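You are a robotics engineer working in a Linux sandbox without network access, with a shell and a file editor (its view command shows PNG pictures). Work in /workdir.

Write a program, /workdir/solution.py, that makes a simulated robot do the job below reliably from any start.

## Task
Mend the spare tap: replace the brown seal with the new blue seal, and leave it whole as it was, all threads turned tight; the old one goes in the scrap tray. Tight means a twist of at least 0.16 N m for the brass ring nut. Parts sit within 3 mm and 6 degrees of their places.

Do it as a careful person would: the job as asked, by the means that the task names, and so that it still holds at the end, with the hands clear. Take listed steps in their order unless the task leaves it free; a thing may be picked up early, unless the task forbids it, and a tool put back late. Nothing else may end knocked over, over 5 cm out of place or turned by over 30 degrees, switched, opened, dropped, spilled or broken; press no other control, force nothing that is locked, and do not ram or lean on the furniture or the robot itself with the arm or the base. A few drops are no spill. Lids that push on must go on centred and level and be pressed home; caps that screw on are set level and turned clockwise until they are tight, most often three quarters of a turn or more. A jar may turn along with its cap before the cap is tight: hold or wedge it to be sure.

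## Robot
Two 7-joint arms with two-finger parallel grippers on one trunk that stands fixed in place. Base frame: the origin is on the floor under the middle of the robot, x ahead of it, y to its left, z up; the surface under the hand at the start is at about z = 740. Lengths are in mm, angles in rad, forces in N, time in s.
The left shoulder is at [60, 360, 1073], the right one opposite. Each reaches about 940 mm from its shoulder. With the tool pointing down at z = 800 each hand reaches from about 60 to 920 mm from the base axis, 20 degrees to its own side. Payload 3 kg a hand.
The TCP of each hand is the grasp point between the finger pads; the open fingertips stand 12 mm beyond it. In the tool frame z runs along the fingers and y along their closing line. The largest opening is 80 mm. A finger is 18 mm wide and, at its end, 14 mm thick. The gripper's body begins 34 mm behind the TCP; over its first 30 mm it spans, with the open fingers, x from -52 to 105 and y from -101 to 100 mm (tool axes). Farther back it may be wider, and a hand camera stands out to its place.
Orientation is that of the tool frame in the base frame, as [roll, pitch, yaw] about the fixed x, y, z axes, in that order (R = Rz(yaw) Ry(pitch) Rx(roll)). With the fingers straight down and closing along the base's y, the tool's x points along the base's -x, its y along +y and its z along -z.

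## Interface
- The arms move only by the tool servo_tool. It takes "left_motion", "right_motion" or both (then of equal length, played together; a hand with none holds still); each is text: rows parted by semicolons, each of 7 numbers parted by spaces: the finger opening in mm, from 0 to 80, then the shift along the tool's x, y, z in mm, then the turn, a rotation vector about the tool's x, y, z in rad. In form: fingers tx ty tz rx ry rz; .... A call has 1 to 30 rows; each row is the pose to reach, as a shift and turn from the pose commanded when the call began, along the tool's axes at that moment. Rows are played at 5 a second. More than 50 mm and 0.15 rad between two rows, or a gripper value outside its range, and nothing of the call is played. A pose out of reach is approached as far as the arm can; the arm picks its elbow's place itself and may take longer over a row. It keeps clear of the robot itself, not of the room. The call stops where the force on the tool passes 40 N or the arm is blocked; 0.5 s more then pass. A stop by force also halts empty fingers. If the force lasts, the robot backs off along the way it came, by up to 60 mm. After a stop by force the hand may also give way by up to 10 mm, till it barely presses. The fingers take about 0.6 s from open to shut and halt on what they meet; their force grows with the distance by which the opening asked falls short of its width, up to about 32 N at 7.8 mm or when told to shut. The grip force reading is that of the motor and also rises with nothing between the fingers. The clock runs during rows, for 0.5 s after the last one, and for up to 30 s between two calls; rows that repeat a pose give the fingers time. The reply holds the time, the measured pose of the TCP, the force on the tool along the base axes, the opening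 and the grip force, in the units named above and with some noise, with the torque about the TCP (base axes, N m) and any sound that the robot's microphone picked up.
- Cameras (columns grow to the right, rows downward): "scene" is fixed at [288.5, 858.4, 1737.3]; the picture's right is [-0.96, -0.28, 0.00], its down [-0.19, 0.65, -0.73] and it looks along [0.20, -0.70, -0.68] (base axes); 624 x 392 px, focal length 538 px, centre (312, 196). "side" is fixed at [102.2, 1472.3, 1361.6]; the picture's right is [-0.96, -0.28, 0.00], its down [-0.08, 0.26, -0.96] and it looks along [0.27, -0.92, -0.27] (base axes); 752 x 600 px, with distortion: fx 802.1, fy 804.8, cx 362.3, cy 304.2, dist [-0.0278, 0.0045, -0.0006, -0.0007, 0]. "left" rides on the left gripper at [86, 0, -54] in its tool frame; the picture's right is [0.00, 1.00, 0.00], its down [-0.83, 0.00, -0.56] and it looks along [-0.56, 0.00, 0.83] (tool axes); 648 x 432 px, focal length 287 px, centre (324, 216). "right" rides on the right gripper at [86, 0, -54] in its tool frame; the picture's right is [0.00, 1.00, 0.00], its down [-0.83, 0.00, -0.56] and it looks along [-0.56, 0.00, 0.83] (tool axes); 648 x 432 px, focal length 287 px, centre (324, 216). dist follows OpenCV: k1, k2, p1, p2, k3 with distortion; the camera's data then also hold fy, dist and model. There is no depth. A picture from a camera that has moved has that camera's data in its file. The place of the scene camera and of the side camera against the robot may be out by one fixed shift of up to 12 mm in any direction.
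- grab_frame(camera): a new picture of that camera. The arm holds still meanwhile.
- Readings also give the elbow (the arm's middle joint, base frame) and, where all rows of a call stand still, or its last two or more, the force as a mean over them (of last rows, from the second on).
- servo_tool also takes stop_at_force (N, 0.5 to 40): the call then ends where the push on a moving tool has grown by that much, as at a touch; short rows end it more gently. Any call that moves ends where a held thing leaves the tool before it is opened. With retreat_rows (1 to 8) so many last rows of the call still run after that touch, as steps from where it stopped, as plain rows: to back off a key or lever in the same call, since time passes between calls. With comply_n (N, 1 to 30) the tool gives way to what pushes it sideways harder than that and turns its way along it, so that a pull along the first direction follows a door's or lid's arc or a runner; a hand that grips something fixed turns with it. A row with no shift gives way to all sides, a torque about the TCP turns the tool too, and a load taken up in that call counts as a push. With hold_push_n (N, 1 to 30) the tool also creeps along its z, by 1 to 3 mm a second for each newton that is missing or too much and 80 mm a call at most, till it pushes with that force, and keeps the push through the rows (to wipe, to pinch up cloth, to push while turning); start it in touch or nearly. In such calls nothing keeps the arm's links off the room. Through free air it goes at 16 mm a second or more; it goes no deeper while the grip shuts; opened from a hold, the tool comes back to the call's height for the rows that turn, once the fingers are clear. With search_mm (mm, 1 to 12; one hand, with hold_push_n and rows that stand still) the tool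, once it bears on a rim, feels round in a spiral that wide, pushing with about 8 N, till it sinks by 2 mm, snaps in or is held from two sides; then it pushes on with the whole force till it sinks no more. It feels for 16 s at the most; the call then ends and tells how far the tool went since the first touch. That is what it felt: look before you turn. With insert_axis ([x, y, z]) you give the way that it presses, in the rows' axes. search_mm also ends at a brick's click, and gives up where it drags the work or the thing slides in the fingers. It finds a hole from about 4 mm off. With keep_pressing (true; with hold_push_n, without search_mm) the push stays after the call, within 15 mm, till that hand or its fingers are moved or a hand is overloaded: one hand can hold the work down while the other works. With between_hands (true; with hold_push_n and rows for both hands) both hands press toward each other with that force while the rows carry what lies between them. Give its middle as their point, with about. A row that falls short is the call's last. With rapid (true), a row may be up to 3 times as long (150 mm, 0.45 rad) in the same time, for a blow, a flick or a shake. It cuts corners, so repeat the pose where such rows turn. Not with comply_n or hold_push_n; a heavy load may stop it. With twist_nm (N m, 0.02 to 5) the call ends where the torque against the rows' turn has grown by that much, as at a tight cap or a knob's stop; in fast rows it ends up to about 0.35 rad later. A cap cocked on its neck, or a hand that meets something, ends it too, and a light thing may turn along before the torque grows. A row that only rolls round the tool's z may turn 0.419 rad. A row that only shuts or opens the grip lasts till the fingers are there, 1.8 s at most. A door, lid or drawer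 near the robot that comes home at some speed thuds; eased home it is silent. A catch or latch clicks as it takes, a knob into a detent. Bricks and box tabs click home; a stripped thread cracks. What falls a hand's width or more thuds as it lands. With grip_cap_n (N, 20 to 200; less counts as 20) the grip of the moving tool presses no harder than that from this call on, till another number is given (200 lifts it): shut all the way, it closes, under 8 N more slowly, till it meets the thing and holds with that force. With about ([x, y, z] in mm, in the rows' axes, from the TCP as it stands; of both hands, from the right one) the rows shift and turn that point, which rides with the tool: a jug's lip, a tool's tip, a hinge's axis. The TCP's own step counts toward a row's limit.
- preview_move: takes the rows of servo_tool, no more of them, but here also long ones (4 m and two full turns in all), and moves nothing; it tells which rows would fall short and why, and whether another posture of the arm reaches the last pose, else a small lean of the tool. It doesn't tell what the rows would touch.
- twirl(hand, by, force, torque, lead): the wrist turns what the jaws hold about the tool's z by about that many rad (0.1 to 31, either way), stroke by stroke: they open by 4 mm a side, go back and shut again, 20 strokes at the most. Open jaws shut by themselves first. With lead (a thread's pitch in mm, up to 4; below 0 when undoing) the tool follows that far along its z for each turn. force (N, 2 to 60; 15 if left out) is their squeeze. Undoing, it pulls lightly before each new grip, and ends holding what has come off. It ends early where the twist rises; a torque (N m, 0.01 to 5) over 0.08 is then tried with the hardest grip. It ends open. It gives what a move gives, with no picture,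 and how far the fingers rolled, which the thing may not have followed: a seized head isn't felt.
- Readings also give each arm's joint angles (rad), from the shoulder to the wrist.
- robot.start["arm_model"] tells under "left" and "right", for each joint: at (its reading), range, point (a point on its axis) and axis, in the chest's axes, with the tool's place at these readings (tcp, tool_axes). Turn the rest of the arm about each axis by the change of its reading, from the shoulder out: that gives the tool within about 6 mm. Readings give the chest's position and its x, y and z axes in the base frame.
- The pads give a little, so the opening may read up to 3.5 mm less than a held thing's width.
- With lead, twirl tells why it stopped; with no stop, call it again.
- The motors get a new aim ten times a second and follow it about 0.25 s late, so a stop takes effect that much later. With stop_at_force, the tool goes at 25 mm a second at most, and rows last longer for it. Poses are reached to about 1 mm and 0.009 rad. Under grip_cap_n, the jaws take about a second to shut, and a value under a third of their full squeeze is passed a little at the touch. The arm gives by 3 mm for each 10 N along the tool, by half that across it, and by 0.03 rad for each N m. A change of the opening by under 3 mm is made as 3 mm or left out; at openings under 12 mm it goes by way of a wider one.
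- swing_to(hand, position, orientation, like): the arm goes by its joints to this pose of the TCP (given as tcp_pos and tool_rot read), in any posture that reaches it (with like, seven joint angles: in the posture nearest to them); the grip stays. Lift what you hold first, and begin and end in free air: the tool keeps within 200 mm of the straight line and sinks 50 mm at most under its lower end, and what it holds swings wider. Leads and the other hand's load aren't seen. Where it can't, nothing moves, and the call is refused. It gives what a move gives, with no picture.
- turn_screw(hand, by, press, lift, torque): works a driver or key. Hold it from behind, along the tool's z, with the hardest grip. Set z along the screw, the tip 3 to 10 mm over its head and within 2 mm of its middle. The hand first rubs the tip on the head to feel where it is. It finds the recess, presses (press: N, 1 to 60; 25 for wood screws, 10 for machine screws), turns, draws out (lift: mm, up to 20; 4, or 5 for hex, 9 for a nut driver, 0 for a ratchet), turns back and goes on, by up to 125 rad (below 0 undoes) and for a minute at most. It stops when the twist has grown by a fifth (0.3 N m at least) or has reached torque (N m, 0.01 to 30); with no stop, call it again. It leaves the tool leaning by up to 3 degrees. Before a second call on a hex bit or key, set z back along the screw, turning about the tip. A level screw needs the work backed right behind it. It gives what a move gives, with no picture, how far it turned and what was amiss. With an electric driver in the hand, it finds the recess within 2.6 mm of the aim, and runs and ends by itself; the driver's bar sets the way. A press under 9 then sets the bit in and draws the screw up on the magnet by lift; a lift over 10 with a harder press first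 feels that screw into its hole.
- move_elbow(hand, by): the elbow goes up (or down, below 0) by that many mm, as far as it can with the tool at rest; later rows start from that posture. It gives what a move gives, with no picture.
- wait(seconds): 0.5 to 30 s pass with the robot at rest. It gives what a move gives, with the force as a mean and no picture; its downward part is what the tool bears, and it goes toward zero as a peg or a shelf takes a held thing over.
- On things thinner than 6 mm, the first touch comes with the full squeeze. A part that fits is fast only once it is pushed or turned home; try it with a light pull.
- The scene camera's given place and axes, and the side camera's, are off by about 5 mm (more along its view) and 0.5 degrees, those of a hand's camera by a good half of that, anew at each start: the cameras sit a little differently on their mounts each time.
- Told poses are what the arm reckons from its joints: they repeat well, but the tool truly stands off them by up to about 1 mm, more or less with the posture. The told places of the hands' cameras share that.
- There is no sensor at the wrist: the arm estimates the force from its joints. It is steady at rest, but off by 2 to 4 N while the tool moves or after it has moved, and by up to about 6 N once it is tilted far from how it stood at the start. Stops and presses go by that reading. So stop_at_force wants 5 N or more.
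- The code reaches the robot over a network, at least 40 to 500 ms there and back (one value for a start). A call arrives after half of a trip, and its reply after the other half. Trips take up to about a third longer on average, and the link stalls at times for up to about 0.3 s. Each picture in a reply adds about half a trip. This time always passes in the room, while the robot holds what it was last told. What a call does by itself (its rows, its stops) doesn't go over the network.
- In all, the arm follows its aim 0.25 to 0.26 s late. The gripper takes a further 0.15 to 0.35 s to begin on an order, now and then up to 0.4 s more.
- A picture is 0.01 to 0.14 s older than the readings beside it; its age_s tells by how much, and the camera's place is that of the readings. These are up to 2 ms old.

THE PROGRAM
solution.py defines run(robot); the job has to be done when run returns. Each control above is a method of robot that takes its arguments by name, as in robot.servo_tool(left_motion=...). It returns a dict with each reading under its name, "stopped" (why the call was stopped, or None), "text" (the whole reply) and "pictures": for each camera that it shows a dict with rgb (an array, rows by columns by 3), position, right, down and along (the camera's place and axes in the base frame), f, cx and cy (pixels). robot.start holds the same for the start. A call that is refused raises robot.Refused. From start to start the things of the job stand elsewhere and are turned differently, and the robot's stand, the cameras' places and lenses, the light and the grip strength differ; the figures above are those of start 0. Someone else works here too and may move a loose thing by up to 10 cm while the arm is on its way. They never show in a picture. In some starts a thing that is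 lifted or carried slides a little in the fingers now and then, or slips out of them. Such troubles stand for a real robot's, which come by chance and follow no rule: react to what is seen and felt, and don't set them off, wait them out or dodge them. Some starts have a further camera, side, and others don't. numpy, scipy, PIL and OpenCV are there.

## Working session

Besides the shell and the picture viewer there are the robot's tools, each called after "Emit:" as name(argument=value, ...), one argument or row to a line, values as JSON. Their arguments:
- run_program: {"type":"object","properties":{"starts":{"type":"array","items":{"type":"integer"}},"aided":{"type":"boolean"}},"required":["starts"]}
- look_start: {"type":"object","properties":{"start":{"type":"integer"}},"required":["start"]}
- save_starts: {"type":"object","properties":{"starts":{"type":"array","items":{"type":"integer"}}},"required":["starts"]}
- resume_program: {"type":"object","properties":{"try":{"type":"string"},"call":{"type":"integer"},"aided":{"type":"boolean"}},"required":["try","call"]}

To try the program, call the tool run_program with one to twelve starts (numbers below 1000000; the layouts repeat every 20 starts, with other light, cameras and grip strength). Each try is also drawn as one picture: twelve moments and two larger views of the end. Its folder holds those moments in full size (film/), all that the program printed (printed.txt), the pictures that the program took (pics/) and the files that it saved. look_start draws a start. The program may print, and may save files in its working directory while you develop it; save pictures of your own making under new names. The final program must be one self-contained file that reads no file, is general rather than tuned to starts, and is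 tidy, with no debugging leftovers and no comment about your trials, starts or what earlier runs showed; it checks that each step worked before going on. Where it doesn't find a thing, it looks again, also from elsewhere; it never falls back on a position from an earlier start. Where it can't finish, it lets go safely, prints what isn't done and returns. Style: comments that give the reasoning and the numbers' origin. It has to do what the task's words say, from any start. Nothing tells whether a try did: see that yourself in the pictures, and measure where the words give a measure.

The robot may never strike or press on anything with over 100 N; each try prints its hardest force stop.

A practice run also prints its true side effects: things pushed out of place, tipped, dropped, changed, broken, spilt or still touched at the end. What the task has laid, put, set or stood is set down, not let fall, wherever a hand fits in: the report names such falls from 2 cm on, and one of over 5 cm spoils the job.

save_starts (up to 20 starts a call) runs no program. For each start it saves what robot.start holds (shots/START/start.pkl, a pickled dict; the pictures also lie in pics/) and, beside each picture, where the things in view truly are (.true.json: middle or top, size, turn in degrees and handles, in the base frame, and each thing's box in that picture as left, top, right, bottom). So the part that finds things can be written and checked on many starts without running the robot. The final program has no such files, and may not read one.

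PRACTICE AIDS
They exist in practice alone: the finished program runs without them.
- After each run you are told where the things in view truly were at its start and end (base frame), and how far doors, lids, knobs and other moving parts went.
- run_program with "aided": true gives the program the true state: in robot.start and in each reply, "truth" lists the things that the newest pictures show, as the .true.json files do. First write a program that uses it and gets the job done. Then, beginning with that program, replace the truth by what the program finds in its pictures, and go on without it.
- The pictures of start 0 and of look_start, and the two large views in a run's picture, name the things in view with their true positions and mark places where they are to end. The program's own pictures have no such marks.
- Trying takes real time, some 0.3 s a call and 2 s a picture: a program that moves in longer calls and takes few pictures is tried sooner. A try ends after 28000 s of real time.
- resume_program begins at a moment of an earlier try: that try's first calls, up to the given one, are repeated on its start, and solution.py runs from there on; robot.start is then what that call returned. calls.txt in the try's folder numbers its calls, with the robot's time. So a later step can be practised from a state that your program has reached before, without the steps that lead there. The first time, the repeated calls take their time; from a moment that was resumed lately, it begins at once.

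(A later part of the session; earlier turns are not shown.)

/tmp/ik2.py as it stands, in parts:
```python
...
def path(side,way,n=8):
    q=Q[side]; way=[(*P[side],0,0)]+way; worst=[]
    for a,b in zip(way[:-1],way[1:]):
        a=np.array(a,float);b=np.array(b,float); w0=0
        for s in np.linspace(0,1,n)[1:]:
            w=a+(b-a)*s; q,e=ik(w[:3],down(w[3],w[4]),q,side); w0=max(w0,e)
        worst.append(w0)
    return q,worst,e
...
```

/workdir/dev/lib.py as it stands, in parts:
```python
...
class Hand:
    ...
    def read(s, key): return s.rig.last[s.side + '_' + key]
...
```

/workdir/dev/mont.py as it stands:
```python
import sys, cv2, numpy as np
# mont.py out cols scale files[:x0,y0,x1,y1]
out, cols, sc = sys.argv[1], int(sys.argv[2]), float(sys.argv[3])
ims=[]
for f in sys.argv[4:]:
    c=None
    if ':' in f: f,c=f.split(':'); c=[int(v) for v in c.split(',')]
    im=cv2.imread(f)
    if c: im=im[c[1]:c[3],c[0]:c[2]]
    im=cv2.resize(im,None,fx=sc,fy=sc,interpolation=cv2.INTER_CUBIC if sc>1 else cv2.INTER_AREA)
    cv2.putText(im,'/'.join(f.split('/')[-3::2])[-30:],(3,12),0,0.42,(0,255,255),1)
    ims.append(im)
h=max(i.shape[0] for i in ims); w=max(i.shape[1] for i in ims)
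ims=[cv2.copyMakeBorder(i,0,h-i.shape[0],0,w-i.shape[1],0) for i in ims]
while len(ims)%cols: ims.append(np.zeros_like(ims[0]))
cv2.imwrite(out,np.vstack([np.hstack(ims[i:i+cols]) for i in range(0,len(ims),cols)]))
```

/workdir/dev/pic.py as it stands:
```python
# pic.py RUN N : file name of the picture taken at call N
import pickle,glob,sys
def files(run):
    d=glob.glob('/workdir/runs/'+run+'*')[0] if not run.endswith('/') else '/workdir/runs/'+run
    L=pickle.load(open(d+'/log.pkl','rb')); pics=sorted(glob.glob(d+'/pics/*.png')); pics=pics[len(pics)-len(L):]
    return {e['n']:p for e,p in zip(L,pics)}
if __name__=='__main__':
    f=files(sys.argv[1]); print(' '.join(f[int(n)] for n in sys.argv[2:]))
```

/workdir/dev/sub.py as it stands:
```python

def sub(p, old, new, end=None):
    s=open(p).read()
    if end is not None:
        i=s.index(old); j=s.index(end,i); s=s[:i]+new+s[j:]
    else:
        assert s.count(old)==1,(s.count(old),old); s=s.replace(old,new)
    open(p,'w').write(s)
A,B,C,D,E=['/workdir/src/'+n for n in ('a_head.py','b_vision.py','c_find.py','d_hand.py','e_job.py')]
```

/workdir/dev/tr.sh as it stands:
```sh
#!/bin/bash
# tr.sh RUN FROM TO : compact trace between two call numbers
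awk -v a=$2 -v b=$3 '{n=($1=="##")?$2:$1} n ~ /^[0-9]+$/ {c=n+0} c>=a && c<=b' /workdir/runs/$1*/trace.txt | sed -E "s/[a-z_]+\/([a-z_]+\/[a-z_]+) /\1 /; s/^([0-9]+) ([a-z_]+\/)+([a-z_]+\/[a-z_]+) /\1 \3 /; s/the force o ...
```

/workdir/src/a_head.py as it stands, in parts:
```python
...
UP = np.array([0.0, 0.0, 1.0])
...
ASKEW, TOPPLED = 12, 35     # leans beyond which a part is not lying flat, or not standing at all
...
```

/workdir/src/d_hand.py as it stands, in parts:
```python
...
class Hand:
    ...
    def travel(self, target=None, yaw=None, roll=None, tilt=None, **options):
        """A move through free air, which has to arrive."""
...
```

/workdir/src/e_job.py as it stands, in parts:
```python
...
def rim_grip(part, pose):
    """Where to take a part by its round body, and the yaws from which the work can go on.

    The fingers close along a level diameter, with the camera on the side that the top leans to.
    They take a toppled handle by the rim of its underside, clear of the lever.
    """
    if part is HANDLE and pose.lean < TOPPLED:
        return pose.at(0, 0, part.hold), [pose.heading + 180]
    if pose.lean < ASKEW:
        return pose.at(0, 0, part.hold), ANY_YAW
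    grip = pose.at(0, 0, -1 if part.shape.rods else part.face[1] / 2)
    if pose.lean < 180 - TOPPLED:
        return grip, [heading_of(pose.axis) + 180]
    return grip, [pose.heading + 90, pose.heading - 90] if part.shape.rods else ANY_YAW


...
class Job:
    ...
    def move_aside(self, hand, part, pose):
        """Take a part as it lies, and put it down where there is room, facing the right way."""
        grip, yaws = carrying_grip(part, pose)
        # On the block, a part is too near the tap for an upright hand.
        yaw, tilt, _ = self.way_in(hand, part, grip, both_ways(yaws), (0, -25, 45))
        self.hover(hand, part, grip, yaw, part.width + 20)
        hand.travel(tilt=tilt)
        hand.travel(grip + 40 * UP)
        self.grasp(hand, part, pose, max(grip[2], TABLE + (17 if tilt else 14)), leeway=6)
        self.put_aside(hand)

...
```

Emit:
run_program(
  starts=[80,81,82,83,84,85,86,87],
  aided=true,
)

```text
start 80: the program ran to its end; ended at 785 s after 334 calls; force stops 0; side effects: none; picture: runs/090_start80/film.png
truly, at the start (base frame, mm): foot gasket middle [685.0, 0.0, 777.0], turned -90.0 degrees; foot flange middle [685.0, 0.0, 785.0], turned -90.0 degrees; blue seal middle [459.0, 18.0, 756.0], turned -104.0 degrees; swivel spout middle [621.0, 45.0, 839.0], turned 145.0 degrees; slip ring middle [685.0, 1.0, 840.0], turned -90.0 degrees; dome cover middle [685.0, 0.0, 856.0], turned -90.0 degrees; chrome handle middle [685.0, -37.0, 887.0], turned -90.0 degrees; brown seal middle [685.0, 0.0, 795.0], turned -90.0 degrees; scrap top [680.0, 161.0, 744.0], turned 17.0 degrees; ring rest middle [476.0, 86.0, 746.0], turned -104.0 degrees; scrap tray middle [680.0, 161.0, 751.0], turned 17.0 degrees
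truly, at the end (base frame, mm): foot gasket middle [685.0, 0.0, 777.0], turned -90.0 degrees; foot flange middle [685.0, 0.0, 785.0], turned -90.0 degrees; blue seal middle [685.0, 0.0, 795.0], turned 78.0 degrees; swivel spout middle [621.0, 46.0, 839.0], turned 145.0 degrees; slip ring middle [685.0, 1.0, 839.0], turned -149.0 degrees; dome cover middle [685.0, 0.0, 856.0], turned -44.0 degrees; chrome handle middle [685.0, -37.0, 887.0], turned -90.0 degrees; brown seal middle [683.0, 164.0, 748.0], turned -86.0 degrees; scrap top [680.0, 161.0, 744.0], turned 17.0 degrees; leaflet middle [929.0, 0.0, 873.0], turned -90.0 degrees; clear housing middle [565.0, 580.0, 804.0], turned -90.0 degrees; scrap tray middle [680.0, 161.0, 751.0], turned 17.0 degrees; ring rest middle [480.0, 87.0, 746.0], turned -103.0 degrees; blue knob middle [575.0, 490.0, 753.0], turned -90.0 degrees; clear housing middle [665.0, 580.0, 804.0], turned -90.0 degrees; swan neck spout middle [675.0, 480.0, 810.0], turned -90.0 degrees
  DROP @50 dome fetch/draw_off/rise [  0.   1. 917.]
Trying to take off the dome: the dome slipped out of the fingers.
  @58 dome at [  0.   0. 845.] err [0.3 0.4 0.4] lean 1/0 head 135/-89 score 0.71
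  @188 blue seal at [-226.   18.  752.] err [0.4 0.3 0. ] lean 0/0 head 0/-104 score 0.84
  DROP @275 dome fetch/pick_up/rise [-150. -244.  813.]
Trying to put on the dome: the dome slipped out of the fingers.
  @288 dome at [-149. -244.  740.] err [1.2 0.  0. ] lean 0/0 head -0/-144 score 0.80
The tap is mended.
t=785 calls=334

start 81: the program ran to its end; ended at 716 s after 340 calls; force stops 0; side effects: none; picture: runs/090_start81/film.png
truly, at the start (base frame, mm): foot gasket middle [685.0, -50.0, 777.0], turned -90.0 degrees; foot flange middle [685.0, -50.0, 785.0], turned -90.0 degrees; blue seal middle [501.0, 72.0, 756.0], turned -64.0 degrees; swivel spout middle [621.0, -5.0, 839.0], turned 145.0 degrees; slip ring middle [685.0, -49.0, 840.0], turned -90.0 degrees; dome cover middle [685.0, -50.0, 856.0], turned -90.0 degrees; chrome handle middle [685.0, -87.0, 887.0], turned -90.0 degrees; brown seal middle [685.0, -50.0, 795.0], turned -90.0 degrees; scrap top [755.0, 160.0, 744.0], turned -90.0 degrees; swan neck spout middle [675.0, 430.0, 810.0], turned -90.0 degrees; clear housing middle [565.0, 530.0, 804.0], turned -90.0 degrees; blue knob middle [575.0, 440.0, 753.0], turned -90.0 degrees; clear housing middle [665.0, 530.0, 804.0], turned -90.0 degrees; ring rest middle [470.0, 135.0, 746.0], turned -64.0 degrees; clear housing middle [765.0, 530.0, 804.0], turned -90.0 degrees; scrap tray middle [755.0, 160.0, 751.0], turned -90.0 degrees
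truly, at the end (base frame, mm): foot gasket middle [685.0, -50.0, 777.0], turned -90.0 degrees; foot flange middle [685.0, -50.0, 785.0], turned -90.0 degrees; blue seal middle [685.0, -49.0, 795.0], turned 123.0 degrees; swivel spout middle [621.0, -5.0, 839.0], turned 145.0 degrees; slip ring middle [685.0, -50.0, 839.0], turned -103.0 degrees; dome cover middle [685.0, -50.0, 856.0], turned -47.0 degrees; chrome handle middle [686.0, -87.0, 887.0], turned -89.0 degrees; brown seal middle [756.0, 164.0, 748.0], turned -85.0 degrees; scrap top [755.0, 160.0, 744.0], turned -90.0 degrees; leaflet middle [929.0, -35.0, 873.0], turned -90.0 degrees; clear housing middle [565.0, 530.0, 804.0], turned -90.0 degrees; scrap tray middle [755.0, 160.0, 751.0], turned -90.0 degrees; clear housing middle [665.0, 530.0, 804.0], turned -90.0 degrees; blue knob middle [575.0, 440.0, 753.0], turned -90.0 degrees; swan neck spout middle [675.0, 430.0, 810.0], turned -90.0 degrees; ring rest middle [470.0, 135.0, 746.0], turned -64.0 degrees
  @176 blue seal at [-184.  121.  752.] err [ 0.7 -0.7  0. ] lean 0/0 head 0/-64 score 0.81
Trying to put on the dome: the dome slipped out of the fingers.
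  @279 dome at [-144. -244.  740.] err [ 0.6 -0.5  0. ] lean 0/0 head -0/-148 score 0.74
  DROP @306 handle thread_on/carry/travel [ -0.   0. 907.]
Trying to put on the handle: the handle slipped out of the fingers.
  @313 handle at [ -1.  -1. 870.] err [0.5 0.1 0.1] lean 0/0 head -89/-90 score 0.67
The tap is mended.
t=716 calls=340

start 82: the program ran to its end; ended at 2786 s after 679 calls; force stops 1, the hardest at 40 N; side effects: none; picture: runs/090_start82/film.png
truly, at the start (base frame, mm): foot gasket middle [685.0, -200.0, 777.0], turned -90.0 degrees; foot flange middle [685.0, -200.0, 785.0], turned -90.0 degrees; blue seal middle [602.0, -139.0, 756.0], turned -109.0 degrees; swivel spout middle [621.0, -155.0, 839.0], turned 145.0 degrees; slip ring middle [685.0, -200.0, 840.0], turned -90.0 degrees; dome cover middle [685.0, -200.0, 856.0], turned -90.0 degrees; chrome handle middle [685.0, -237.0, 887.0], turned -90.0 degrees; brown seal middle [685.0, -200.0, 795.0], turned -90.0 degrees; scrap top [755.0, 10.0, 744.0], turned -90.0 degrees; ring rest middle [625.0, -73.0, 746.0], turned -109.0 degrees
truly, at the end (base frame, mm): foot gasket middle [685.0, -200.0, 777.0], turned -90.0 degrees; foot flange middle [685.0, -200.0, 785.0], turned -90.0 degrees; blue seal middle [685.0, -200.0, 795.0], turned 160.0 degrees; swivel spout middle [620.0, -156.0, 839.0], turned 146.0 degrees; slip ring middle [685.0, -199.0, 839.0], turned -124.0 degrees; dome cover middle [685.0, -200.0, 856.0], turned -75.0 degrees; chrome handle middle [685.0, -237.0, 887.0], turned -90.0 degrees; brown seal middle [754.0, 16.0, 748.0], turned -88.0 degrees; scrap top [755.0, 10.0, 744.0], turned -90.0 degrees; leaflet middle [926.0, -228.0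, 873.0], turned -89.0 degrees; ring rest middle [625.0, -72.0, 746.0], turned -109.0 degrees; clear housing middle [565.0, 380.0, 804.0], turned -90.0 degrees; scrap tray middle [755.0, 10.0, 751.0], turned -90.0 degrees; clear housing middle [665.0, 380.0, 804.0], turned -90.0 degrees; filter base middle [665.0, 650.0, 774.0], turned -90.0 degrees; blue knob middle [575.0, 290.0, 753.0], turned -90.0 degrees
  DROP @126 spout fetch/lift_spout/rise [-51.  34. 932.]
Trying to take off the spout: the spout slipped out of the fingers.
  @168 spout at [-148. -137.  763.] err [ 0.   0.2 -6.9] lean 90/90 head 121/121 score 0.54
Trying to take off the spout: the fingers met something on their way to the spout.
  @185 spout at [-147. -138.  764.] err [ 1.8 -0.3 -7.4] lean 90/90 head 120/121 score 0.57
Trying to take off the spout: the fingers met something on their way to the spout.
  @204 spout at [-147. -138.  764.] err [-0.7  0.5 -1.5] lean 90/90 head 121/121 score 0.56
Trying to take off the spout: the spout slipped out of the fingers.
  @252 spout at [-144. -138.  763.] err [-0.7 -0.1 -5.5] lean 90/90 head 124/124 score 0.51
  @300 spout at [-295.   81.  764.] err [-2.1 -1.5 -2.7] lean 90/90 head 160/159 score 0.50
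  @325 spout at [-286.   85.  748.] err [-3.1 -5.1 -1. ] lean 18/17 head 150/145 score 0.67
  DROP @358 spout take_off/hang_spout/rise [  21. -200.  874.]
Trying to take off the spout: the spout slipped out of the fingers.
  @376 spout at [  86. -357.  765.] err [0.  0.4 0.7] lean 90/90 head -175/-175 score 0.55
  @424 spout at [-297.   80.  765.] err [ 0.7 -0.2 -1.4] lean 91/90 head 158/159 score 0.53
  @448 spout at [-287.   84.  748.] err [ 0.6 -0.9 -3.6] lean 19/17 head 145/144 score 0.63
  @505 blue seal at [-81.  58. 752.] err [ 0.3 -0.   0. ] lean 0/0 head 0/-108 score 0.79
Trying to put on the slip ring: the slip ring is no longer where it was.
  @563 slip ring at [-182.  -43.  740.] err [1.  0.1 0. ] lean 0/0 head -0/-176 score 0.87
  DROP @604 dome fetch/pick_up/rise [-150. -246.  944.]
Trying to put on the dome: the dome slipped out of the fingers.
  @617 dome at [-186. -254.  740.] err [ 0.9 -0.3  0. ] lean 0/0 head 0/-146 score 0.75
  DROP @645 handle thread_on/carry/travel [  0.   1. 926.]
Trying to put on the handle: the handle slipped out of the fingers.
  @652 handle at [ -0.   1. 870.] err [-0.2  0.7  0.3] lean 1/0 head -90/-90 score 0.69
The tap is mended.
t=2786 calls=679

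start 83: the program ran to its end; ended at 1743 s after 546 calls; force stops 2, the hardest at 40 N; side effects: none; picture: runs/090_start83/film.png
truly, at the start (base frame, mm): foot gasket middle [685.0, 0.0, 777.0], turned -90.0 degrees; foot flange middle [685.0, 0.0, 785.0], turned -90.0 degrees; blue seal middle [459.0, 88.0, 756.0], turned -97.0 degrees; swivel spout middle [621.0, 45.0, 839.0], turned 145.0 degrees; slip ring middle [685.0, 0.0, 840.0], turned -90.0 degrees; dome cover middle [685.0, 0.0, 856.0], turned -90.0 degrees; chrome handle middle [685.0, -37.0, 887.0], turned -90.0 degrees; brown seal middle [685.0, 0.0, 795.0], turned -90.0 degrees; scrap top [755.0, 210.0, 744.0], turned -90.0 degrees; ring rest middle [468.0, 158.0, 746.0], turned -97.0 degrees
truly, at the end (base frame, mm): foot gasket middle [685.0, 0.0, 777.0], turned -90.0 degrees; foot flange middle [685.0, 0.0, 785.0], turned -90.0 degrees; blue seal middle [685.0, 0.0, 795.0], turned 121.0 degrees; swivel spout middle [622.0, 47.0, 839.0], turned 143.0 degrees; slip ring middle [685.0, 0.0, 839.0], turned -150.0 degrees; valve cartridge middle [685.0, 0.0, 853.0], turned -91.0 degrees; dome cover middle [685.0, 0.0, 856.0], turned -90.0 degrees; chrome handle middle [691.0, -94.0, 776.0], turned 97.0 degrees; brown seal middle [757.0, 215.0, 748.0], turned -86.0 degrees; scrap top [755.0, 210.0, 744.0], turned -90.0 degrees; leaflet middle [924.0, -56.0, 873.0], turned -92.0 degrees; clear housing middle [565.0, 580.0, 804.0], turned -90.0 degrees; scrap tray middle [755.0, 210.0, 751.0], turned -90.0 degrees; blue knob middle [575.0, 490.0, 753.0], turned -90.0 degrees; clear housing middle [665.0, 580.0, 804.0], turned -90.0 degrees; ring rest middle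 [470.0, 158.0, 746.0], turned -96.0 degrees
  DROP @112 slip ring fetch/draw_off/rise [ -1.   1. 930.]
Trying to take off the slip ring: the slip ring slipped out of the fingers.
  @120 slip ring at [ -0.   0. 838.] err [ 0.3 -0.7  1.7] lean 1/2 head 0/-87 score 0.61
  @188 blue seal at [-226.   89.  752.] err [0.9 0.2 0. ] lean 0/0 head -0/-97 score 0.85
  DROP @197 blue seal put_on_new_seal/travel [-66.  25. 945.]
Trying to put on the blue seal: the blue seal slipped out of the fingers.
  @213 blue seal at [-231.    8.  740.] err [0.9 0.5 0. ] lean 0/0 head -0/-121 score 0.92
Trying to put on the handle: the handle is no longer where it was.
  @337 handle at [-195. -398.  740.] err [-0.  -0.7  0.3] lean 0/0 head -99/-99 score 0.74
  DROP @345 handle fetch/pick_up/rise [-195. -397.  796.]
Trying to put on the handle: the handle slipped out of the fingers.
  @358 handle at [-196. -398.  740.] err [-0.1 -0.7  0.3] lean 0/0 head -100/-99 score 0.77
  DROP @369 handle thread_on/carry/travel [ -1.  -1. 926.]
Trying to put on the handle: the handle slipped out of the fingers.
  @398 handle at [  6. -61. 793.] err [-21.   65.5  26.7] lean 123/147 head 103/96 score 0.50
Trying to put on the handle: the right hand cannot reach its goal.
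  @426 handle at [  11. -134.  770.] err [ 3.6  0.7 -1.7] lean 148/147 head 92/96 score 0.71
Trying to put on the handle: the fingers met something on their way to the handle.
  @453 handle at [  5. -56. 766.] err [-22.7  71.8  -2.3] lean 115/147 head 98/96 score 0.51
Trying to put on the handle: the right hand met something on its way.
  @482 handle at [  18. -139.  754.] err [  6.7  -4.6 -21. ] lean 152/147 head 100/96 score 0.50
Trying to put on the handle: the fingers met something on their way to the handle.
  @499 handle at [  10. -134.  771.] err [ 2.2  0.2 -1.5] lean 149/147 head 94/97 score 0.70
Trying to put on the handle: the fingers met something on their way to the handle.
Trying to put on the handle: the handle is not to be seen.
  @541 handle at [  3. -64. 796.] err [-21.7  65.2  25.4] lean 124/147 head 98/97 score 0.55
Trying to put on the handle: the right hand met something on its way.
Not done: put on the handle; swing the spout back; swing the lever back.
t=1743 calls=546

start 84: the program ran to its end; ended at 733 s after 323 calls; force stops 0; side effects: none; picture: runs/090_start84/film.png
truly, at the start (base frame, mm): foot gasket middle [685.0, -100.0, 777.0], turned -90.0 degrees; foot flange middle [685.0, -100.0, 785.0], turned -90.0 degrees; blue seal middle [585.0, 22.0, 756.0], turned -78.0 degrees; swivel spout middle [621.0, -55.0, 839.0], turned 145.0 degrees; slip ring middle [685.0, -100.0, 840.0], turned -90.0 degrees; dome cover middle [685.0, -100.0, 856.0], turned -90.0 degrees; chrome handle middle [685.0, -137.0, 887.0], turned -90.0 degrees; brown seal middle [685.0, -100.0, 795.0], turned -90.0 degrees; scrap top [755.0, 110.0, 744.0], turned -90.0 degrees; ring rest middle [571.0, 91.0, 746.0], turned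 -78.0 degrees; swan neck spout middle [675.0, 379.0, 810.0], turned -90.0 degrees; scrap tray middle [755.0, 110.0, 751.0], turned -90.0 degrees; blue knob middle [575.0, 390.0, 753.0], turned -90.0 degrees; clear housing middle [565.0, 480.0, 804.0], turned -90.0 degrees; clear housing middle [665.0, 480.0, 804.0], turned -90.0 degrees; leaflet middle [925.0, -122.0, 873.0], turned -90.0 degrees
truly, at the end (base frame, mm): foot gasket middle [685.0, -100.0, 777.0], turned -90.0 degrees; foot flange middle [686.0, -100.0, 785.0], turned -90.0 degrees; blue seal middle [685.0, -100.0, 795.0], turned 101.0 degrees; swivel spout middle [621.0, -55.0, 839.0], turned 145.0 degrees; slip ring middle [685.0, -100.0, 839.0], turned -103.0 degrees; dome cover middle [685.0, -100.0, 856.0], turned -89.0 degrees; chrome handle middle [686.0, -138.0, 887.0], turned -89.0 degrees; brown seal middle [754.0, 113.0, 748.0], turned -86.0 degrees; scrap top [755.0, 110.0, 744.0], turned -90.0 degrees; leaflet middle [925.0, -122.0, 873.0], turned -90.0 degrees; clear housing middle [565.0, 480.0, 804.0], turned -90.0 degrees; ring rest middle [572.0, 91.0, 746.0], turned -78.0 degrees; scrap tray middle [755.0, 110.0, 751.0], turned -90.0 degrees; clear housing middle [665.0, 480.0, 804.0], turned -90.0 degrees; blue knob middle [575.0, 390.0, 753.0], turned -90.0 degrees; swan neck spout middle [675.0, 379.0, 810.0], turned -90.0 degrees
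  DROP @50 dome fetch/draw_off/rise [ -0.   1. 945.]
Trying to take off the dome: the dome slipped out of the fingers.
  @57 dome at [ -1.   1. 845.] err [-0.1  0.   0.1] lean 1/0 head -90/-92 score 0.66
Trying to take off the dome: the dome slipped out of the fingers.
  @70 dome at [  1.   1. 851.] err [-0.3  0.  -0.1] lean 10/10 head -136/-90 score 0.64
  @204 blue seal at [-100.  122.  752.] err [0.3 0.  0. ] lean 0/0 head -0/-78 score 0.87
The tap is mended.
t=733 calls=323

start 85: the program ran to its end; ended at 1959 s after 719 calls; force stops 0; side effects: mt worn was dropped, not set down; picture: runs/090_start85/film.png
truly, at the start (base frame, mm): foot gasket middle [685.0, -100.0, 777.0], turned -90.0 degrees; foot flange middle [685.0, -100.0, 785.0], turned -90.0 degrees; blue seal middle [579.0, -65.0, 756.0], turned -66.0 degrees; swivel spout middle [621.0, -55.0, 839.0], turned 145.0 degrees; slip ring middle [685.0, -100.0, 840.0], turned -90.0 degrees; dome cover middle [685.0, -100.0, 856.0], turned -90.0 degrees; chrome handle middle [685.0, -137.0, 887.0], turned -90.0 degrees; brown seal middle [685.0, -100.0, 795.0], turned -90.0 degrees; scrap top [755.0, 110.0, 744.0], turned -90.0 degrees; scrap tray middle [755.0, 110.0, 751.0], turned -90.0 degrees; swan neck spout middle [675.0, 379.0, 810.0], turned -90.0 degrees; clear housing middle [665.0, 480.0, 804.0], turned -90.0 degrees; blue knob middle [575.0, 390.0, 753.0], turned -90.0 degrees; ring rest middle [550.0, -1.0, 746.0], turned -66.0 degrees; clear housing middle [765.0, 480.0, 804.0], turned -90.0 degrees; clear housing middle [565.0, 480.0, 804.0], turned -90.0 degrees
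truly, at the end (base frame, mm): foot gasket middle [685.0, -100.0, 777.0], turned -90.0 degrees; foot flange middle [685.0, -100.0, 785.0], turned -90.0 degrees; blue seal middle [685.0, -100.0, 795.0], turned 9.0 degrees; swivel spout middle [621.0, -55.0, 839.0], turned 145.0 degrees; slip ring middle [685.0, -100.0, 839.0], turned -102.0 degrees; dome cover middle [685.0, -100.0, 856.0], turned -91.0 degrees; chrome handle middle [685.0, -137.0, 887.0], turned -90.0 degrees; brown seal middle [754.0, 112.0, 748.0], turned -85.0 degrees; scrap top [755.0, 110.0, 744.0], turned -90.0 degrees; leaflet middle [924.0, -33.0, 873.0], turned -89.0 degrees; ring rest middle [552.0, 1.0, 746.0], turned -66.0 degrees; clear housing middle [565.0, 480.0, 804.0], turned -90.0 degrees; scrap tray middle [755.0, 110.0, 751.0], turned -90.0 degrees; clear housing middle [665.0, 480.0, 804.0], turned -90.0 degrees; blue knob middle [575.0, 390.0, 753.0], turned -90.0 degrees; swan neck spout middle [675.0, 379.0, 810.0], turned -90.0 degrees
e handle: the handle slipped out of the fingers.
  @51 handle at [-123. -121.  740.] err [-3.5 -3.5  5.3] lean 0/175 head 134/124 score 0.56
Trying to take off the ring nut: the ring nut slipped out of the fingers.
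  @128 ring nut at [  1.  -0. 848.] err [ 0.8  0.  -0.1] lean 1/0 head -0/29 score 0.71
  DROP @146 ring nut fetch/draw_off/rise [ -0.   0. 918.]
Trying to take off the ring nut: the ring nut slipped out of the fingers.
  @154 ring nut at [  0.  -0. 848.] err [ 0.7 -0.  -0.4] lean 1/0 head -0/-49 score 0.71
  DROP @181 ring nut fetch/draw_off/rise [  0.  -0. 917.]
Trying to take off the ring nut: the ring nut slipped out of the fingers.
  @189 ring nut at [  1.  -0. 848.] err [ 0.8 -0.  -0.4] lean 2/0 head -0/-128 score 0.70
  DROP @254 spout hang_spout/carry/travel [  22. -201.  928.]
Trying to take off the spout: the spout slipped out of the fingers.
  @272 spout at [  99. -368.  765.] err [ 1.1  0.8 -2. ] lean 90/90 head -172/-170 score 0.59
  @296 spout at [-299.  -43.  764.] err [ 3.1  1.1 -4.3] lean 90/90 head 157/159 score 0.55
  @320 spout at [-291.  -36.  748.] err [ 0.9  0.5 -1.1] lean 18/17 head 142/143 score 0.81
  DROP @363 brown seal lay/carry/travel [ 68. 209. 844.]
Trying to put the brown seal in the scrap tray: the brown seal slipped out of the fingers.
  @380 brown seal at [ 69. 213. 744.] err [-0.   0.9  0. ] lean 0/0 head -0/-85 score 0.79
  @390 blue seal at [-106.   34.  752.] err [ 0.6 -0.3  0. ] lean 0/0 head -0/-66 score 0.82
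Trying to put on the blue seal: the fingers closed to 0, which is not the blue seal.
  @423 blue seal at [-106.   41.  768.] err [-1.2  6.1 -6.7] lean 73/91 head 20/-163 score 0.47
  @456 blue seal at [-310.  -51.  764.] err [ 4.  -2.9 -0.1] lean 77/90 head -135/45 score 0.55
  @478 blue seal at [-317.  -44.  740.] err [1.1 0.4 0. ] lean 0/0 head -0/125 score 0.89
Trying to put on the handle: the handle slipped out of the fingers.
  @602 handle at [  17. -166.  769.] err [ 0.8 -0.1  2.2] lean 173/175 head -108/-108 score 0.86
  @625 handle at [-300.  -40.  768.] err [ 0.5 -0.6  1.4] lean 173/175 head -135/-135 score 0.80
  @648 handle at [-307.  -36.  758.] err [ 0.5  0.8 -1. ] lean 88/90 head -132/-131 score 0.63
  @670 handle at [-315.  -42.  740.] err [ 0.7 -0.   0.3] lean 0/0 head -170/-170 score 0.75
Trying to put on the handle: the handle slipped out of the fingers.
  @691 handle at [-307.  -42.  740.] err [ 1.6 -0.3  0.3] lean 0/0 head -167/-167 score 0.70
The tap is mended.
t=1959 calls=719

start 86: the program ran to its end; ended at 1031 s after 471 calls; force stops 0; side effects: none; picture: runs/090_start86/film.png
truly, at the start (base frame, mm): foot gasket middle [735.0, -50.0, 777.0], turned -90.0 degrees; foot flange middle [735.0, -50.0, 785.0], turned -90.0 degrees; blue seal middle [618.0, 131.0, 756.0], turned -83.0 degrees; swivel spout middle [671.0, -5.0, 839.0], turned 145.0 degrees; slip ring middle [735.0, -49.0, 840.0], turned -90.0 degrees; dome cover middle [735.0, -50.0, 856.0], turned -90.0 degrees; chrome handle middle [735.0, -87.0, 887.0], turned -90.0 degrees; brown seal middle [735.0, -50.0, 795.0], turned -90.0 degrees; scrap top [805.0, 160.0, 744.0], turned -90.0 degrees; ring rest middle [609.0, 201.0, 746.0], turned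 -83.0 degrees; swan neck spout middle [725.0, 430.0, 810.0], turned -90.0 degrees; blue knob middle [625.0, 440.0, 753.0], turned -90.0 degrees; clear housing middle [615.0, 530.0, 804.0], turned -90.0 degrees; scrap tray middle [805.0, 160.0, 751.0], turned -90.0 degrees; clear housing middle [715.0, 530.0, 804.0], turned -90.0 degrees
truly, at the end (base frame, mm): foot gasket middle [735.0, -50.0, 777.0], turned -90.0 degrees; foot flange middle [735.0, -50.0, 785.0], turned -90.0 degrees; blue seal middle [735.0, -50.0, 795.0], turned 157.0 degrees; swivel spout middle [671.0, -4.0, 839.0], turned 145.0 degrees; slip ring middle [735.0, -49.0, 839.0], turned -125.0 degrees; dome cover middle [735.0, -50.0, 856.0], turned -48.0 degrees; chrome handle middle [736.0, -87.0, 887.0], turned -90.0 degrees; brown seal middle [806.0, 158.0, 748.0], turned -92.0 degrees; scrap top [805.0, 160.0, 744.0], turned -90.0 degrees; leaflet middle [974.0, -39.0, 873.0], turned -91.0 degrees; clear housing middle [615.0, 530.0, 804.0], turned -90.0 degrees; scrap tray middle [805.0, 160.0, 751.0], turned -90.0 degrees; blue knob middle [625.0, 440.0, 753.0], turned -90.0 degrees; clear housing middle [715.0, 530.0, 804.0], turned -90.0 degrees; ring rest middle [615.0, 200.0, 746.0], turned -81.0 degrees; swan neck spout middle [725.0, 430.0, 810.0], turned -90.0 degrees
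  DROP @150 spout hang_spout/carry/travel [  20. -202.  833.]
Trying to take off the spout: the spout slipped out of the fingers.
  @158 spout at [  80. -181.  775.] err [-0.  -0.3  1.7] lean 13/15 head -161/-161 score 0.71
  DROP @167 spout fetch/lift_spout/rise [  22. -200.  872.]
Trying to take off the spout: the spout slipped out of the fingers.
  @185 spout at [  24. -220.  748.] err [ 0.5 -0.9 -2.2] lean 19/17 head -164/-165 score 0.70
  @209 spout at [-298. -159.  747.] err [-0.5  0.3 -1.5] lean 18/17 head 91/91 score 0.84
  @266 blue seal at [-117.  181.  752.] err [-0.  -0.1  0. ] lean 0/0 head 0/-83 score 0.82
  DROP @274 blue seal fetch/pick_up/rise [-117.  180.  945.]
Trying to put on the blue seal: the blue seal slipped out of the fingers.
  @297 blue seal at [-116.  181.  752.] err [-0.4 -0.4  0. ] lean 0/0 head 0/-81 score 0.84
Trying to put on the dome: the dome is no longer where it was.
  @406 dome at [-246. -252.  740.] err [ 0.6 -0.   0. ] lean 0/0 head 0/-163 score 0.70
  DROP @430 handle fetch/pick_up/rise [-151. -319.  814.]
Trying to put on the handle: the handle slipped out of the fingers.
  @443 handle at [-150. -319.  740.] err [ 0.5 -0.3  0.3] lean 0/0 head -90/-90 score 0.69
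The tap is mended.
t=1031 calls=471

start 87: the program ran to its end; ended at 1197 s after 466 calls; force stops 0; side effects: none; picture: runs/090_start87/film.png
truly, at the start (base frame, mm): foot gasket middle [685.0, -100.0, 777.0], turned -90.0 degrees; foot flange middle [685.0, -100.0, 785.0], turned -90.0 degrees; blue seal middle [634.0, 113.0, 756.0], turned -83.0 degrees; swivel spout middle [621.0, -55.0, 839.0], turned 145.0 degrees; slip ring middle [685.0, -100.0, 840.0], turned -90.0 degrees; dome cover middle [685.0, -100.0, 856.0], turned -90.0 degrees; chrome handle middle [685.0, -137.0, 887.0], turned -90.0 degrees; brown seal middle [685.0, -100.0, 795.0], turned -90.0 degrees; scrap top [755.0, 110.0, 744.0], turned -90.0 degrees; ring rest middle [625.0, 182.0, 746.0], turned -83.0 degrees; swan neck spout middle [675.0, 379.0, 810.0], turned -90.0 degrees; blue knob middle [575.0, 390.0, 753.0], turned -90.0 degrees; clear housing middle [565.0, 480.0, 804.0], turned -90.0 degrees; scrap tray middle [755.0, 110.0, 751.0], turned -90.0 degrees; clear housing middle [665.0, 480.0, 804.0], turned -90.0 degrees
truly, at the end (base frame, mm): foot gasket middle [685.0, -100.0, 777.0], turned -90.0 degrees; foot flange middle [686.0, -100.0, 785.0], turned -90.0 degrees; blue seal middle [685.0, -100.0, 795.0], turned 98.0 degrees; swivel spout middle [621.0, -55.0, 839.0], turned 144.0 degrees; slip ring middle [685.0, -100.0, 839.0], turned -36.0 degrees; dome cover middle [685.0, -100.0, 856.0], turned -46.0 degrees; chrome handle middle [685.0, -137.0, 887.0], turned -90.0 degrees; brown seal middle [752.0, 119.0, 748.0], turned -87.0 degrees; scrap top [755.0, 110.0, 744.0], turned -90.0 degrees; leaflet middle [925.0, -95.0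, 873.0], turned -91.0 degrees; clear housing middle [565.0, 480.0, 804.0], turned -90.0 degrees; scrap tray middle [755.0, 110.0, 751.0], turned -90.0 degrees; clear housing middle [665.0, 480.0, 804.0], turned -90.0 degrees; blue knob middle [575.0, 390.0, 753.0], turned -90.0 degrees; swan neck spout middle [675.0, 379.0, 810.0], turned -90.0 degrees; ring rest middle [625.0, 182.0, 746.0], turned -83.0 degrees
  DROP @129 spout hang_spout/carry/travel [  22. -201.  908.]
Trying to take off the spout: the spout slipped out of the fingers.
  @137 spout at [  79. -179.  779.] err [ 0.5  0.7 -0.3] lean 29/29 head -161/-160 score 0.78
  DROP @174 spout take_off/hang_spout/rise [  22. -200.  910.]
Trying to take off the spout: the spout slipped out of the fingers.
  @192 spout at [ 113. -345.  764.] err [ 1.  -1.   5.4] lean 90/90 head -155/-156 score 0.56
  @216 spout at [-296.  -41.  766.] err [0.6 0.8 0.1] lean 91/90 head 156/157 score 0.56
  @240 spout at [-287.  -36.  748.] err [ 1.4  1.5 -1.1] lean 18/17 head 140/141 score 0.72
  @299 blue seal at [-52. 213. 752.] err [-0.2  0.6  0. ] lean 0/0 head 0/-83 score 0.81
  DROP @356 slip ring fetch/pick_up/rise [-149.  -95.  945.]
Trying to put on the slip ring: the slip ring slipped out of the fingers.
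  @368 slip ring at [-146.  -95.  740.] err [1.2 0.3 0. ] lean 0/0 head -0/-134 score 0.87
  DROP @408 dome fetch/pick_up/rise [-150. -244.  869.]
Trying to put on the dome: the dome slipped out of the fingers.
  @421 dome at [-150. -243.  740.] err [0.9 0.5 0. ] lean 0/0 head -0/-146 score 0.77
The tap is mended.
t=1196 calls=466
```

```bash
cd /workdir; dev/tr.sh 090_start83 369 460 150 | grep -v "overview\|look_down/travel\|look_round/travel" | head -70; python dev/mont.py /tmp/m.png 2 1 $(python - <<'E'
import sys
sys.path.insert(0,'dev')
from pic import files
f=files('090_start83')
print(' '.join([f[n] for n in sorted(f) if 385<=n<=426][-10:][i] for i in (2,3,-2,-1)))
E
)
```

```text
369 carry/travel r t795 [-0.7 -0.5 925.6] [90.3 0.4 0.1] F [0. -1.5 -0.5] gap 43.7 E298,-244,1263 the held thing left the tool ['heard: thud']
370 travel/fingers r t797 [-0.7 -0.5 925.6] [90.3 0.4 0.1] F [0.1 -1.6 -0.5] gap 0.0 E298,-244,1263 
Trying to put on the handle: the handle slipped out of the fingers.
371 let_go/fingers r t799 [-0.7 -0.5 925.6] [90.3 0.4 0.1] F [0. -1.6 -0.5] gap 75.7 E298,-244,1263 
372 let_go/rise r t800 [0.3 -0.2 945.7] [90.3 0.4 0.1] F [0. 0.4 0.3] gap 75.7 E295,-246,1269 
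374 look_round/view PIC right
376 look_round/view PIC right
377 swing/rise r t818 [-1.4 -7.9 1005.7] [82.6 -0.3 2.7] F [-0.3 -1. -1.8] gap 75.7 E282,-249,1286 
379 swing/travel r t822 [-167.3 28.8 1084.3] [-0.1 0.3 26.2] F [-1.1 -0.2 -1.6] gap 75.7 E232,-260,1332 
382 look_down/view PIC right
385 look_round/view PIC right
387 look_round/view PIC right
388 swing/rise r t892 [-5.8 -89.7 1004.9] [81.3 0.1 2.9] F [0.6 1.4 -0.3] gap 75.7 E273,-307,1314 
390 swing/travel r t895 [-136.2 -280.1 1083.9] [-0. 0. 26.] F [0.1 1.2 -0.1] gap 75.7 E179,-349,1377 
393 look_down/view PIC right
396 look_round/view PIC right
398 look_round/view PIC right
 @398 handle at [6. -61. 793.] err [-21. 65.5 26.7] lean 123/147 head 103/96 score 0.50
399 hover/rise r t964 [-2.5 -171.8 944.3] [74.9 -0. 3.1] F [0. 1.2 -2.6] gap 57.3 E274,-328,1317 
400 hover/travel r t968 [7. -61.2 944.6] [-11.4 0.1 -0. ] F [0. -0.1 1. ] gap 57.3 E285,-266,1290 
401 move_aside/travel r t969 [7. -61.3 944.7] [-11.1 -0.2 32.7] F [-0.4 0.7 -0.2] gap 57.3 E366,-252,1116 
Trying to put on the handle: the right hand cannot reach its goal.
402 let_go/rise r t970 [6.7 -61.9 945. ] [-11.1 -0.2 32.7] F [0.1 0.9 -1.1] gap 57.3 E365,-254,1121 
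404 look_round/view PIC right
406 look_round/view PIC right
407 swing/rise r t985 [-0.4 -15.3 1004.3] [85.6 0.2 0.2] F [0.1 0.1 -1.9] gap 77.6 E293,-279,1287 
409 swing/travel r t988 [-135.6 -279. 1083. ] [0.1 0. 26.1] F [-1.7 0.7 -0.9] gap 77.6 E180,-348,1376 
412 look_down/view PIC right
414 look_round/view PIC right
416 look_round/view PIC right
417 swing/rise r t1050 [18.7 -182. 1004.3] [103. 0.1 3.3] F [0.3 0.5 -1.5] gap 77.6 E268,-340,1322 
419 swing/travel r t1055 [-168.6 29. 1084.2] [-0.4 -0.3 26.3] F [0.3 -0.4 -0.8] gap 77.6 E236,-263,1331 
422 look_down/view PIC right
424 look_round/view PIC right
426 look_round/view PIC right
 @426 handle at [11. -134. 770.] err [3.6 0.7 -1.7] lean 148/147 head 92/96 score 0.71
427 hover/rise r t1117 [17.1 -175.4 944.3] [103.5 0.3 3.2] F [-0.7 -0.3 0.6] gap 57.3 E287,-336,1307 
428 hover/travel r t1121 [10.4 -134.1 945.2] [2.3 0.1 0.5] F [-2.5 -0.3 -0.1] gap 57.3 E278,-297,1306 
429 move_aside/travel r t1121 [10.3 -134.5 944.9] [2.5 0.3 -0. ] F [-0.7 1.3 -1.1] gap 57.3 E278,-296,1308 
430 move_aside/travel r t1123 [11. -134.2 812. ] [2.6 0.3 -0.1] F [0.4 0.3 1. ] gap 57.3 E322,-284,1253 
431 grasp/feel r t1126 [10.9 -134.2 786.3] [2.5 0.4 0. ] F [-1.2 -0.3 0.6] gap 57.3 E330,-282,1238 {f8} r11 TOUCH 
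432 grasp/feel r t1127 [10.9 -134.2 786.2] [2.6 0.6 -0.1] F [-1.9 -0.4 -0.9] gap 57.3 E330,-282,1238 {f8} r3 TOUCH 
Trying to put on the handle: the fingers met something on their way to the handle.
433 let_go/rise r t1129 [10.2 -134.2 945.3] [2.6 0.1 -0.3] F [-0.4 0.6 -0.6] gap 57.3 E276,-296,1309 
434 swing/rise r t1130 [10.6 -134.4 1004.3] [2.6 -0.1 0.3] F [-1.3 -0.5 -0.1] gap 77.6 E262,-300,1321 
436 swing/travel r t1133 [-168.5 28.4 1083.8] [-0.4 0.4 26.1] F [-0.9 0.6 -1.3] gap 77.6 E232,-264,1333 
439 look_down/view PIC right
441 look_round/view PIC right
443 look_round/view PIC right
444 swing/rise r t1204 [3. -76.9 1004.3] [96.6 0.1 6.9] F [2.8 -1.3 -0.1] gap 77.6 E284,-296,1301 
446 swing/travel r t1207 [-136.3 -279.6 1083.6] [0.1 -0.1 26.1] F [-0.5 0.4 0.2] gap 77.6 E180,-348,1377 
449 look_down/view PIC right
451 look_round/view PIC right
453 look_round/view PIC right
 @453 handle at [5. -56. 766.] err [-22.7 71.8 -2.3] lean 115/147 head 98/96 score 0.51
454 hover/rise r t1272 [11.4 -165.2 945.2] [106.6 -0.1 7.4] F [-1.4 0. 0.4] gap 57.3 E282,-329,1310 
455 hover/travel r t1275 [5.4 -55. 945.6] [-3.9 0.2 -0.1] F [-2. 0.4 -1. ] gap 57.3 E286,-266,1289 
456 move_aside/travel r t1276 [5.8 -55.3 945.2] [-3.9 0.2 0.1] F [-2.1 1. -0.3] gap 57.3 E287,-267,1289 
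457 move_aside/travel r t1277 [6.3 -56. 879.8] [-3.8 0.4 0.1] F [-1.7 -3.2 2.7] gap 57.3 E303,-259,1265 r4 the force on the tool passed its limit at 4
Trying to put on the handle: the right hand met something on its way.
458 let_go/rise r t1279 [7. -55.5 943.8] [-3.9 0.2 0.1] F [-1. -0.2 -1.5] gap 57.3 E287,-266,1288 
460 look_round/view PIC right
```

View /tmp/m.png

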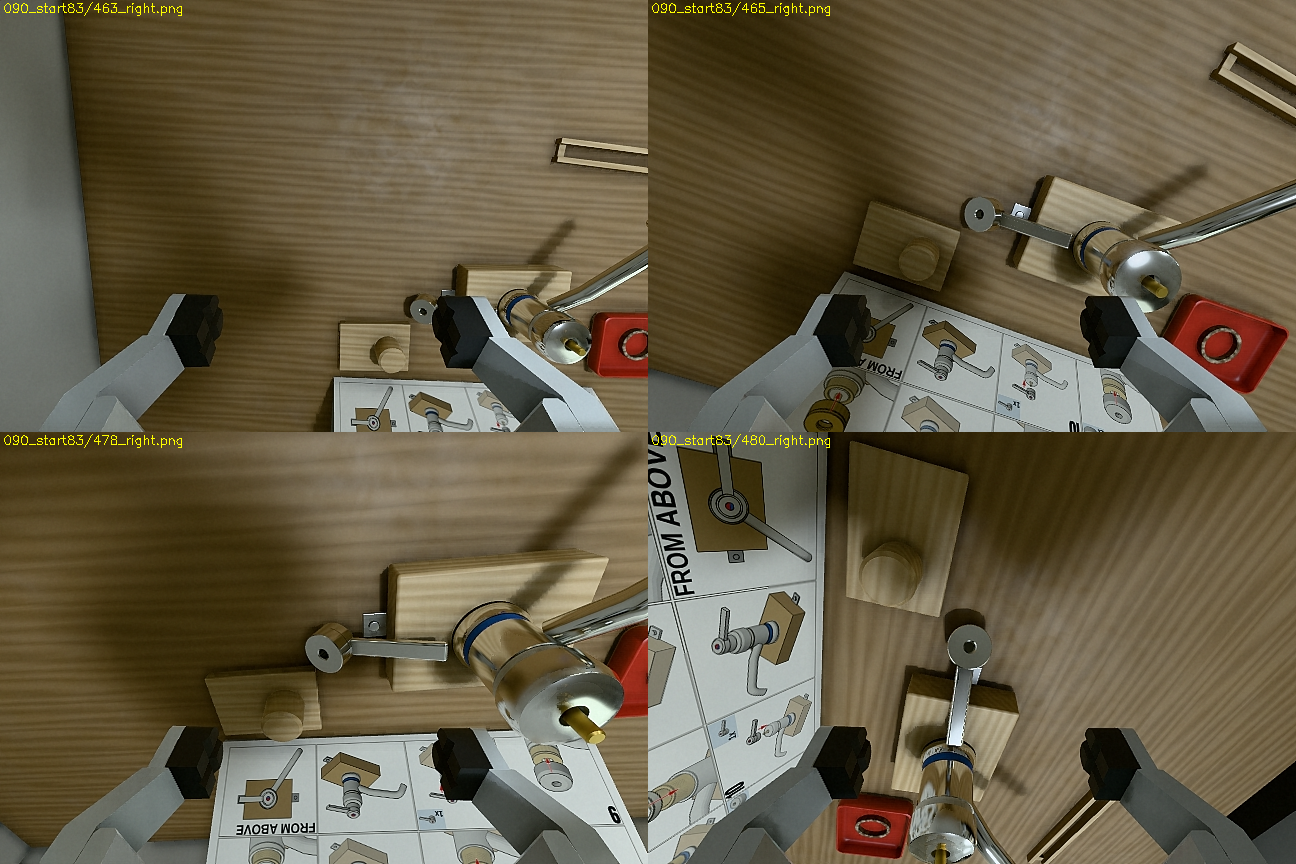

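```bash
cd /workdir; python - <<'E'
exec(open('dev/sub.py').read())
sub(E,"    if pose.lean < 180 - TOPPLED:\n","    if pose.lean < 180 - ASKEW:\n")
sub(E,"""        hand.travel(tilt=tilt)
        hand.travel(grip + 40 * UP)
""","""        hand.travel(tilt=tilt)
""")
E
dev/tr.sh 090_start85 30 66 150 | grep -v "swing\|look_down/travel\|look_round/travel"; python dev/mont.py /tmp/m.png 2 1 $(python - <<'E'
import sys
sys.path.insert(0,'dev')
from pic import files
f=files('090_start85')
print(' '.join([f[n] for n in sorted(f) if 30<=n<=56][-4:]))
E
)
```

```text
30 look_at/travel r t49 [95.4 -179. 889.2] [180. -0.1 -0.1] F [0.3 0.6 1.2] gap 78.0 E341,-395,1234 
31 look_at/view PIC right
## 31 take off the handle
32 hover/rise r t51 [95.2 -179.1 945.2] [180. -0.1 -0.1] F [-0.3 1.4 0.4] gap 58.0 E327,-392,1256 
33 hover/travel r t54 [0.4 0.3 945.7] [89.8 0.1 0.1] F [-0.1 1.5 -0.3] gap 58.0 E286,-307,1303 
34 draw_off/travel r t55 [-0.2 -0.2 908.2] [90. 0.1 0.1] F [-0.8 2.3 0.2] gap 58.0 E298,-306,1290 
35 grasp/feel r t57 [-0.3 0.4 887.9] [90. 0.2 0.1] F [-0.5 2.5 0.5] gap 58.0 E304,-305,1283 {f8} 
36 grasp/fingers r t59 [-0.2 0.3 888. ] [90. 0.2 0. ] F [0.1 2.5 0.3] gap 37.5 E304,-305,1283 
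37 fetch/draw_off r t60 [0.5 0.2 906.6] [90. 0.2 0. ] F [-0.9 1.6 -1.9] gap 37.5 E297,-306,1290 ['heard: pop']
38 draw_off/rise r t62 [0. -0.2 945.5] [90. 0.2 0. ] F [0.5 2.3 -1.6] gap 37.5 E286,-309,1303 
39 park/travel r t64 [-104. -220. 945.9] [90.2 -0.2 -0.1] F [0.6 1.4 -0.4] gap 0.0 E174,-360,1379 r8 the held thing left the tool; the commanded pose 
40 travel/fingers r t65 [-103.7 -220. 945.8] [90.1 -0. 0. ] F [0.2 2. 0.1] gap 0.0 E174,-360,1379 
Trying to take off the handle: the handle slipped out of the fingers.
41 let_go/fingers r t67 [-103.6 -220. 945.8] [90.1 -0. 0. ] F [0.2 1.9 0.1] gap 76.5 E174,-360,1379 
45 overview/view PIC right
47 look_down/view PIC right
49 look_round/view PIC right
51 look_round/view PIC right
 @51 handle at [-123. -121. 740.] err [-3.5 -3.5 5.3] lean 0/175 head 134/124 score 0.56
52 hover/rise r t88 [-114.5 -171. 944.9] [100.1 -0.2 3.1] F [0.4 1.5 0. ] gap 57.5 E170,-345,1380 
53 hover/travel r t93 [-122.1 -121.2 945.5] [-46.1 -0. 0.1] F [-0.4 1.1 1.1] gap 57.5 E170,-334,1379 
54 pick_up/travel r t95 [-122. -120.9 809.4] [-45.8 -0. 0.2] F [-0.5 0.9 0.9] gap 57.5 E256,-318,1331 
55 pick_up/view PIC right
56 pick_up/travel r t96 [-121.9 -125.1 783.4] [-45.8 -0. 0.2] F [0.2 1.9 1.4] gap 57.5 E272,-315,1317 
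57 grasp/feel r t98 [-121.5 -124.6 758.8] [-45.8 -0. 0.2] F [0.2 2.5 0.7] gap 57.5 E287,-311,1302 {f8} 
58 grasp/fingers r t100 [-121.6 -124.8 758.8] [-45.8 -0. 0.2] F [0.1 2.5 0.8] gap 37.0 E287,-311,1302 
59 pick_up/rise r t103 [-122.4 -125.3 945. ] [-45.8 0.1 0. ] F [-0.7 1.5 -2.1] gap 37.0 E168,-334,1380 
60 park/travel r t107 [-149.7 -320.4 944.5] [89.6 0.1 0.1] F [0.3 2.3 -1. ] gap 37.0 E139,-370,1390 
61 check_load/view PIC right
 load handle moved [0. 0. 0.] axis [-0.1 -0.1] head -99.9 score 0.33 base z 925.7 ERR [4. -0.4 5. ] true tilt 176 yaw -101.0
62 carry/travel r t110 [-149.2 -319.4 784.1] [90. -0.3 -0.1] F [-0.9 1.2 -0.9] gap 37.0 E256,-380,1333 
63 lower/feel r t112 [-148.8 -319.8 759. ] [90. -0.1 0.2] F [0.4 1.7 2.2] gap 37.0 E276,-381,1317 {f6} r10 TOUCH 
64 release/fingers r t114 [-148.8 -319.8 759. ] [90. -0.1 0.2] F [0.4 1.9 2.7] gap 57.0 E276,-381,1317 
65 release/rise r t117 [-150.1 -320. 944.9] [90. -0.1 0.3] F [-0.7 1.7 0. ] gap 57.0 E137,-369,1390 
## 65 take off the dome
66 hover/travel r t120 [-0.7 0.7 945.2] [145.5 -0.2 -0.1] F [-0.1 0.8 -0.5] gap 76.0 E281,-298,1305 
```

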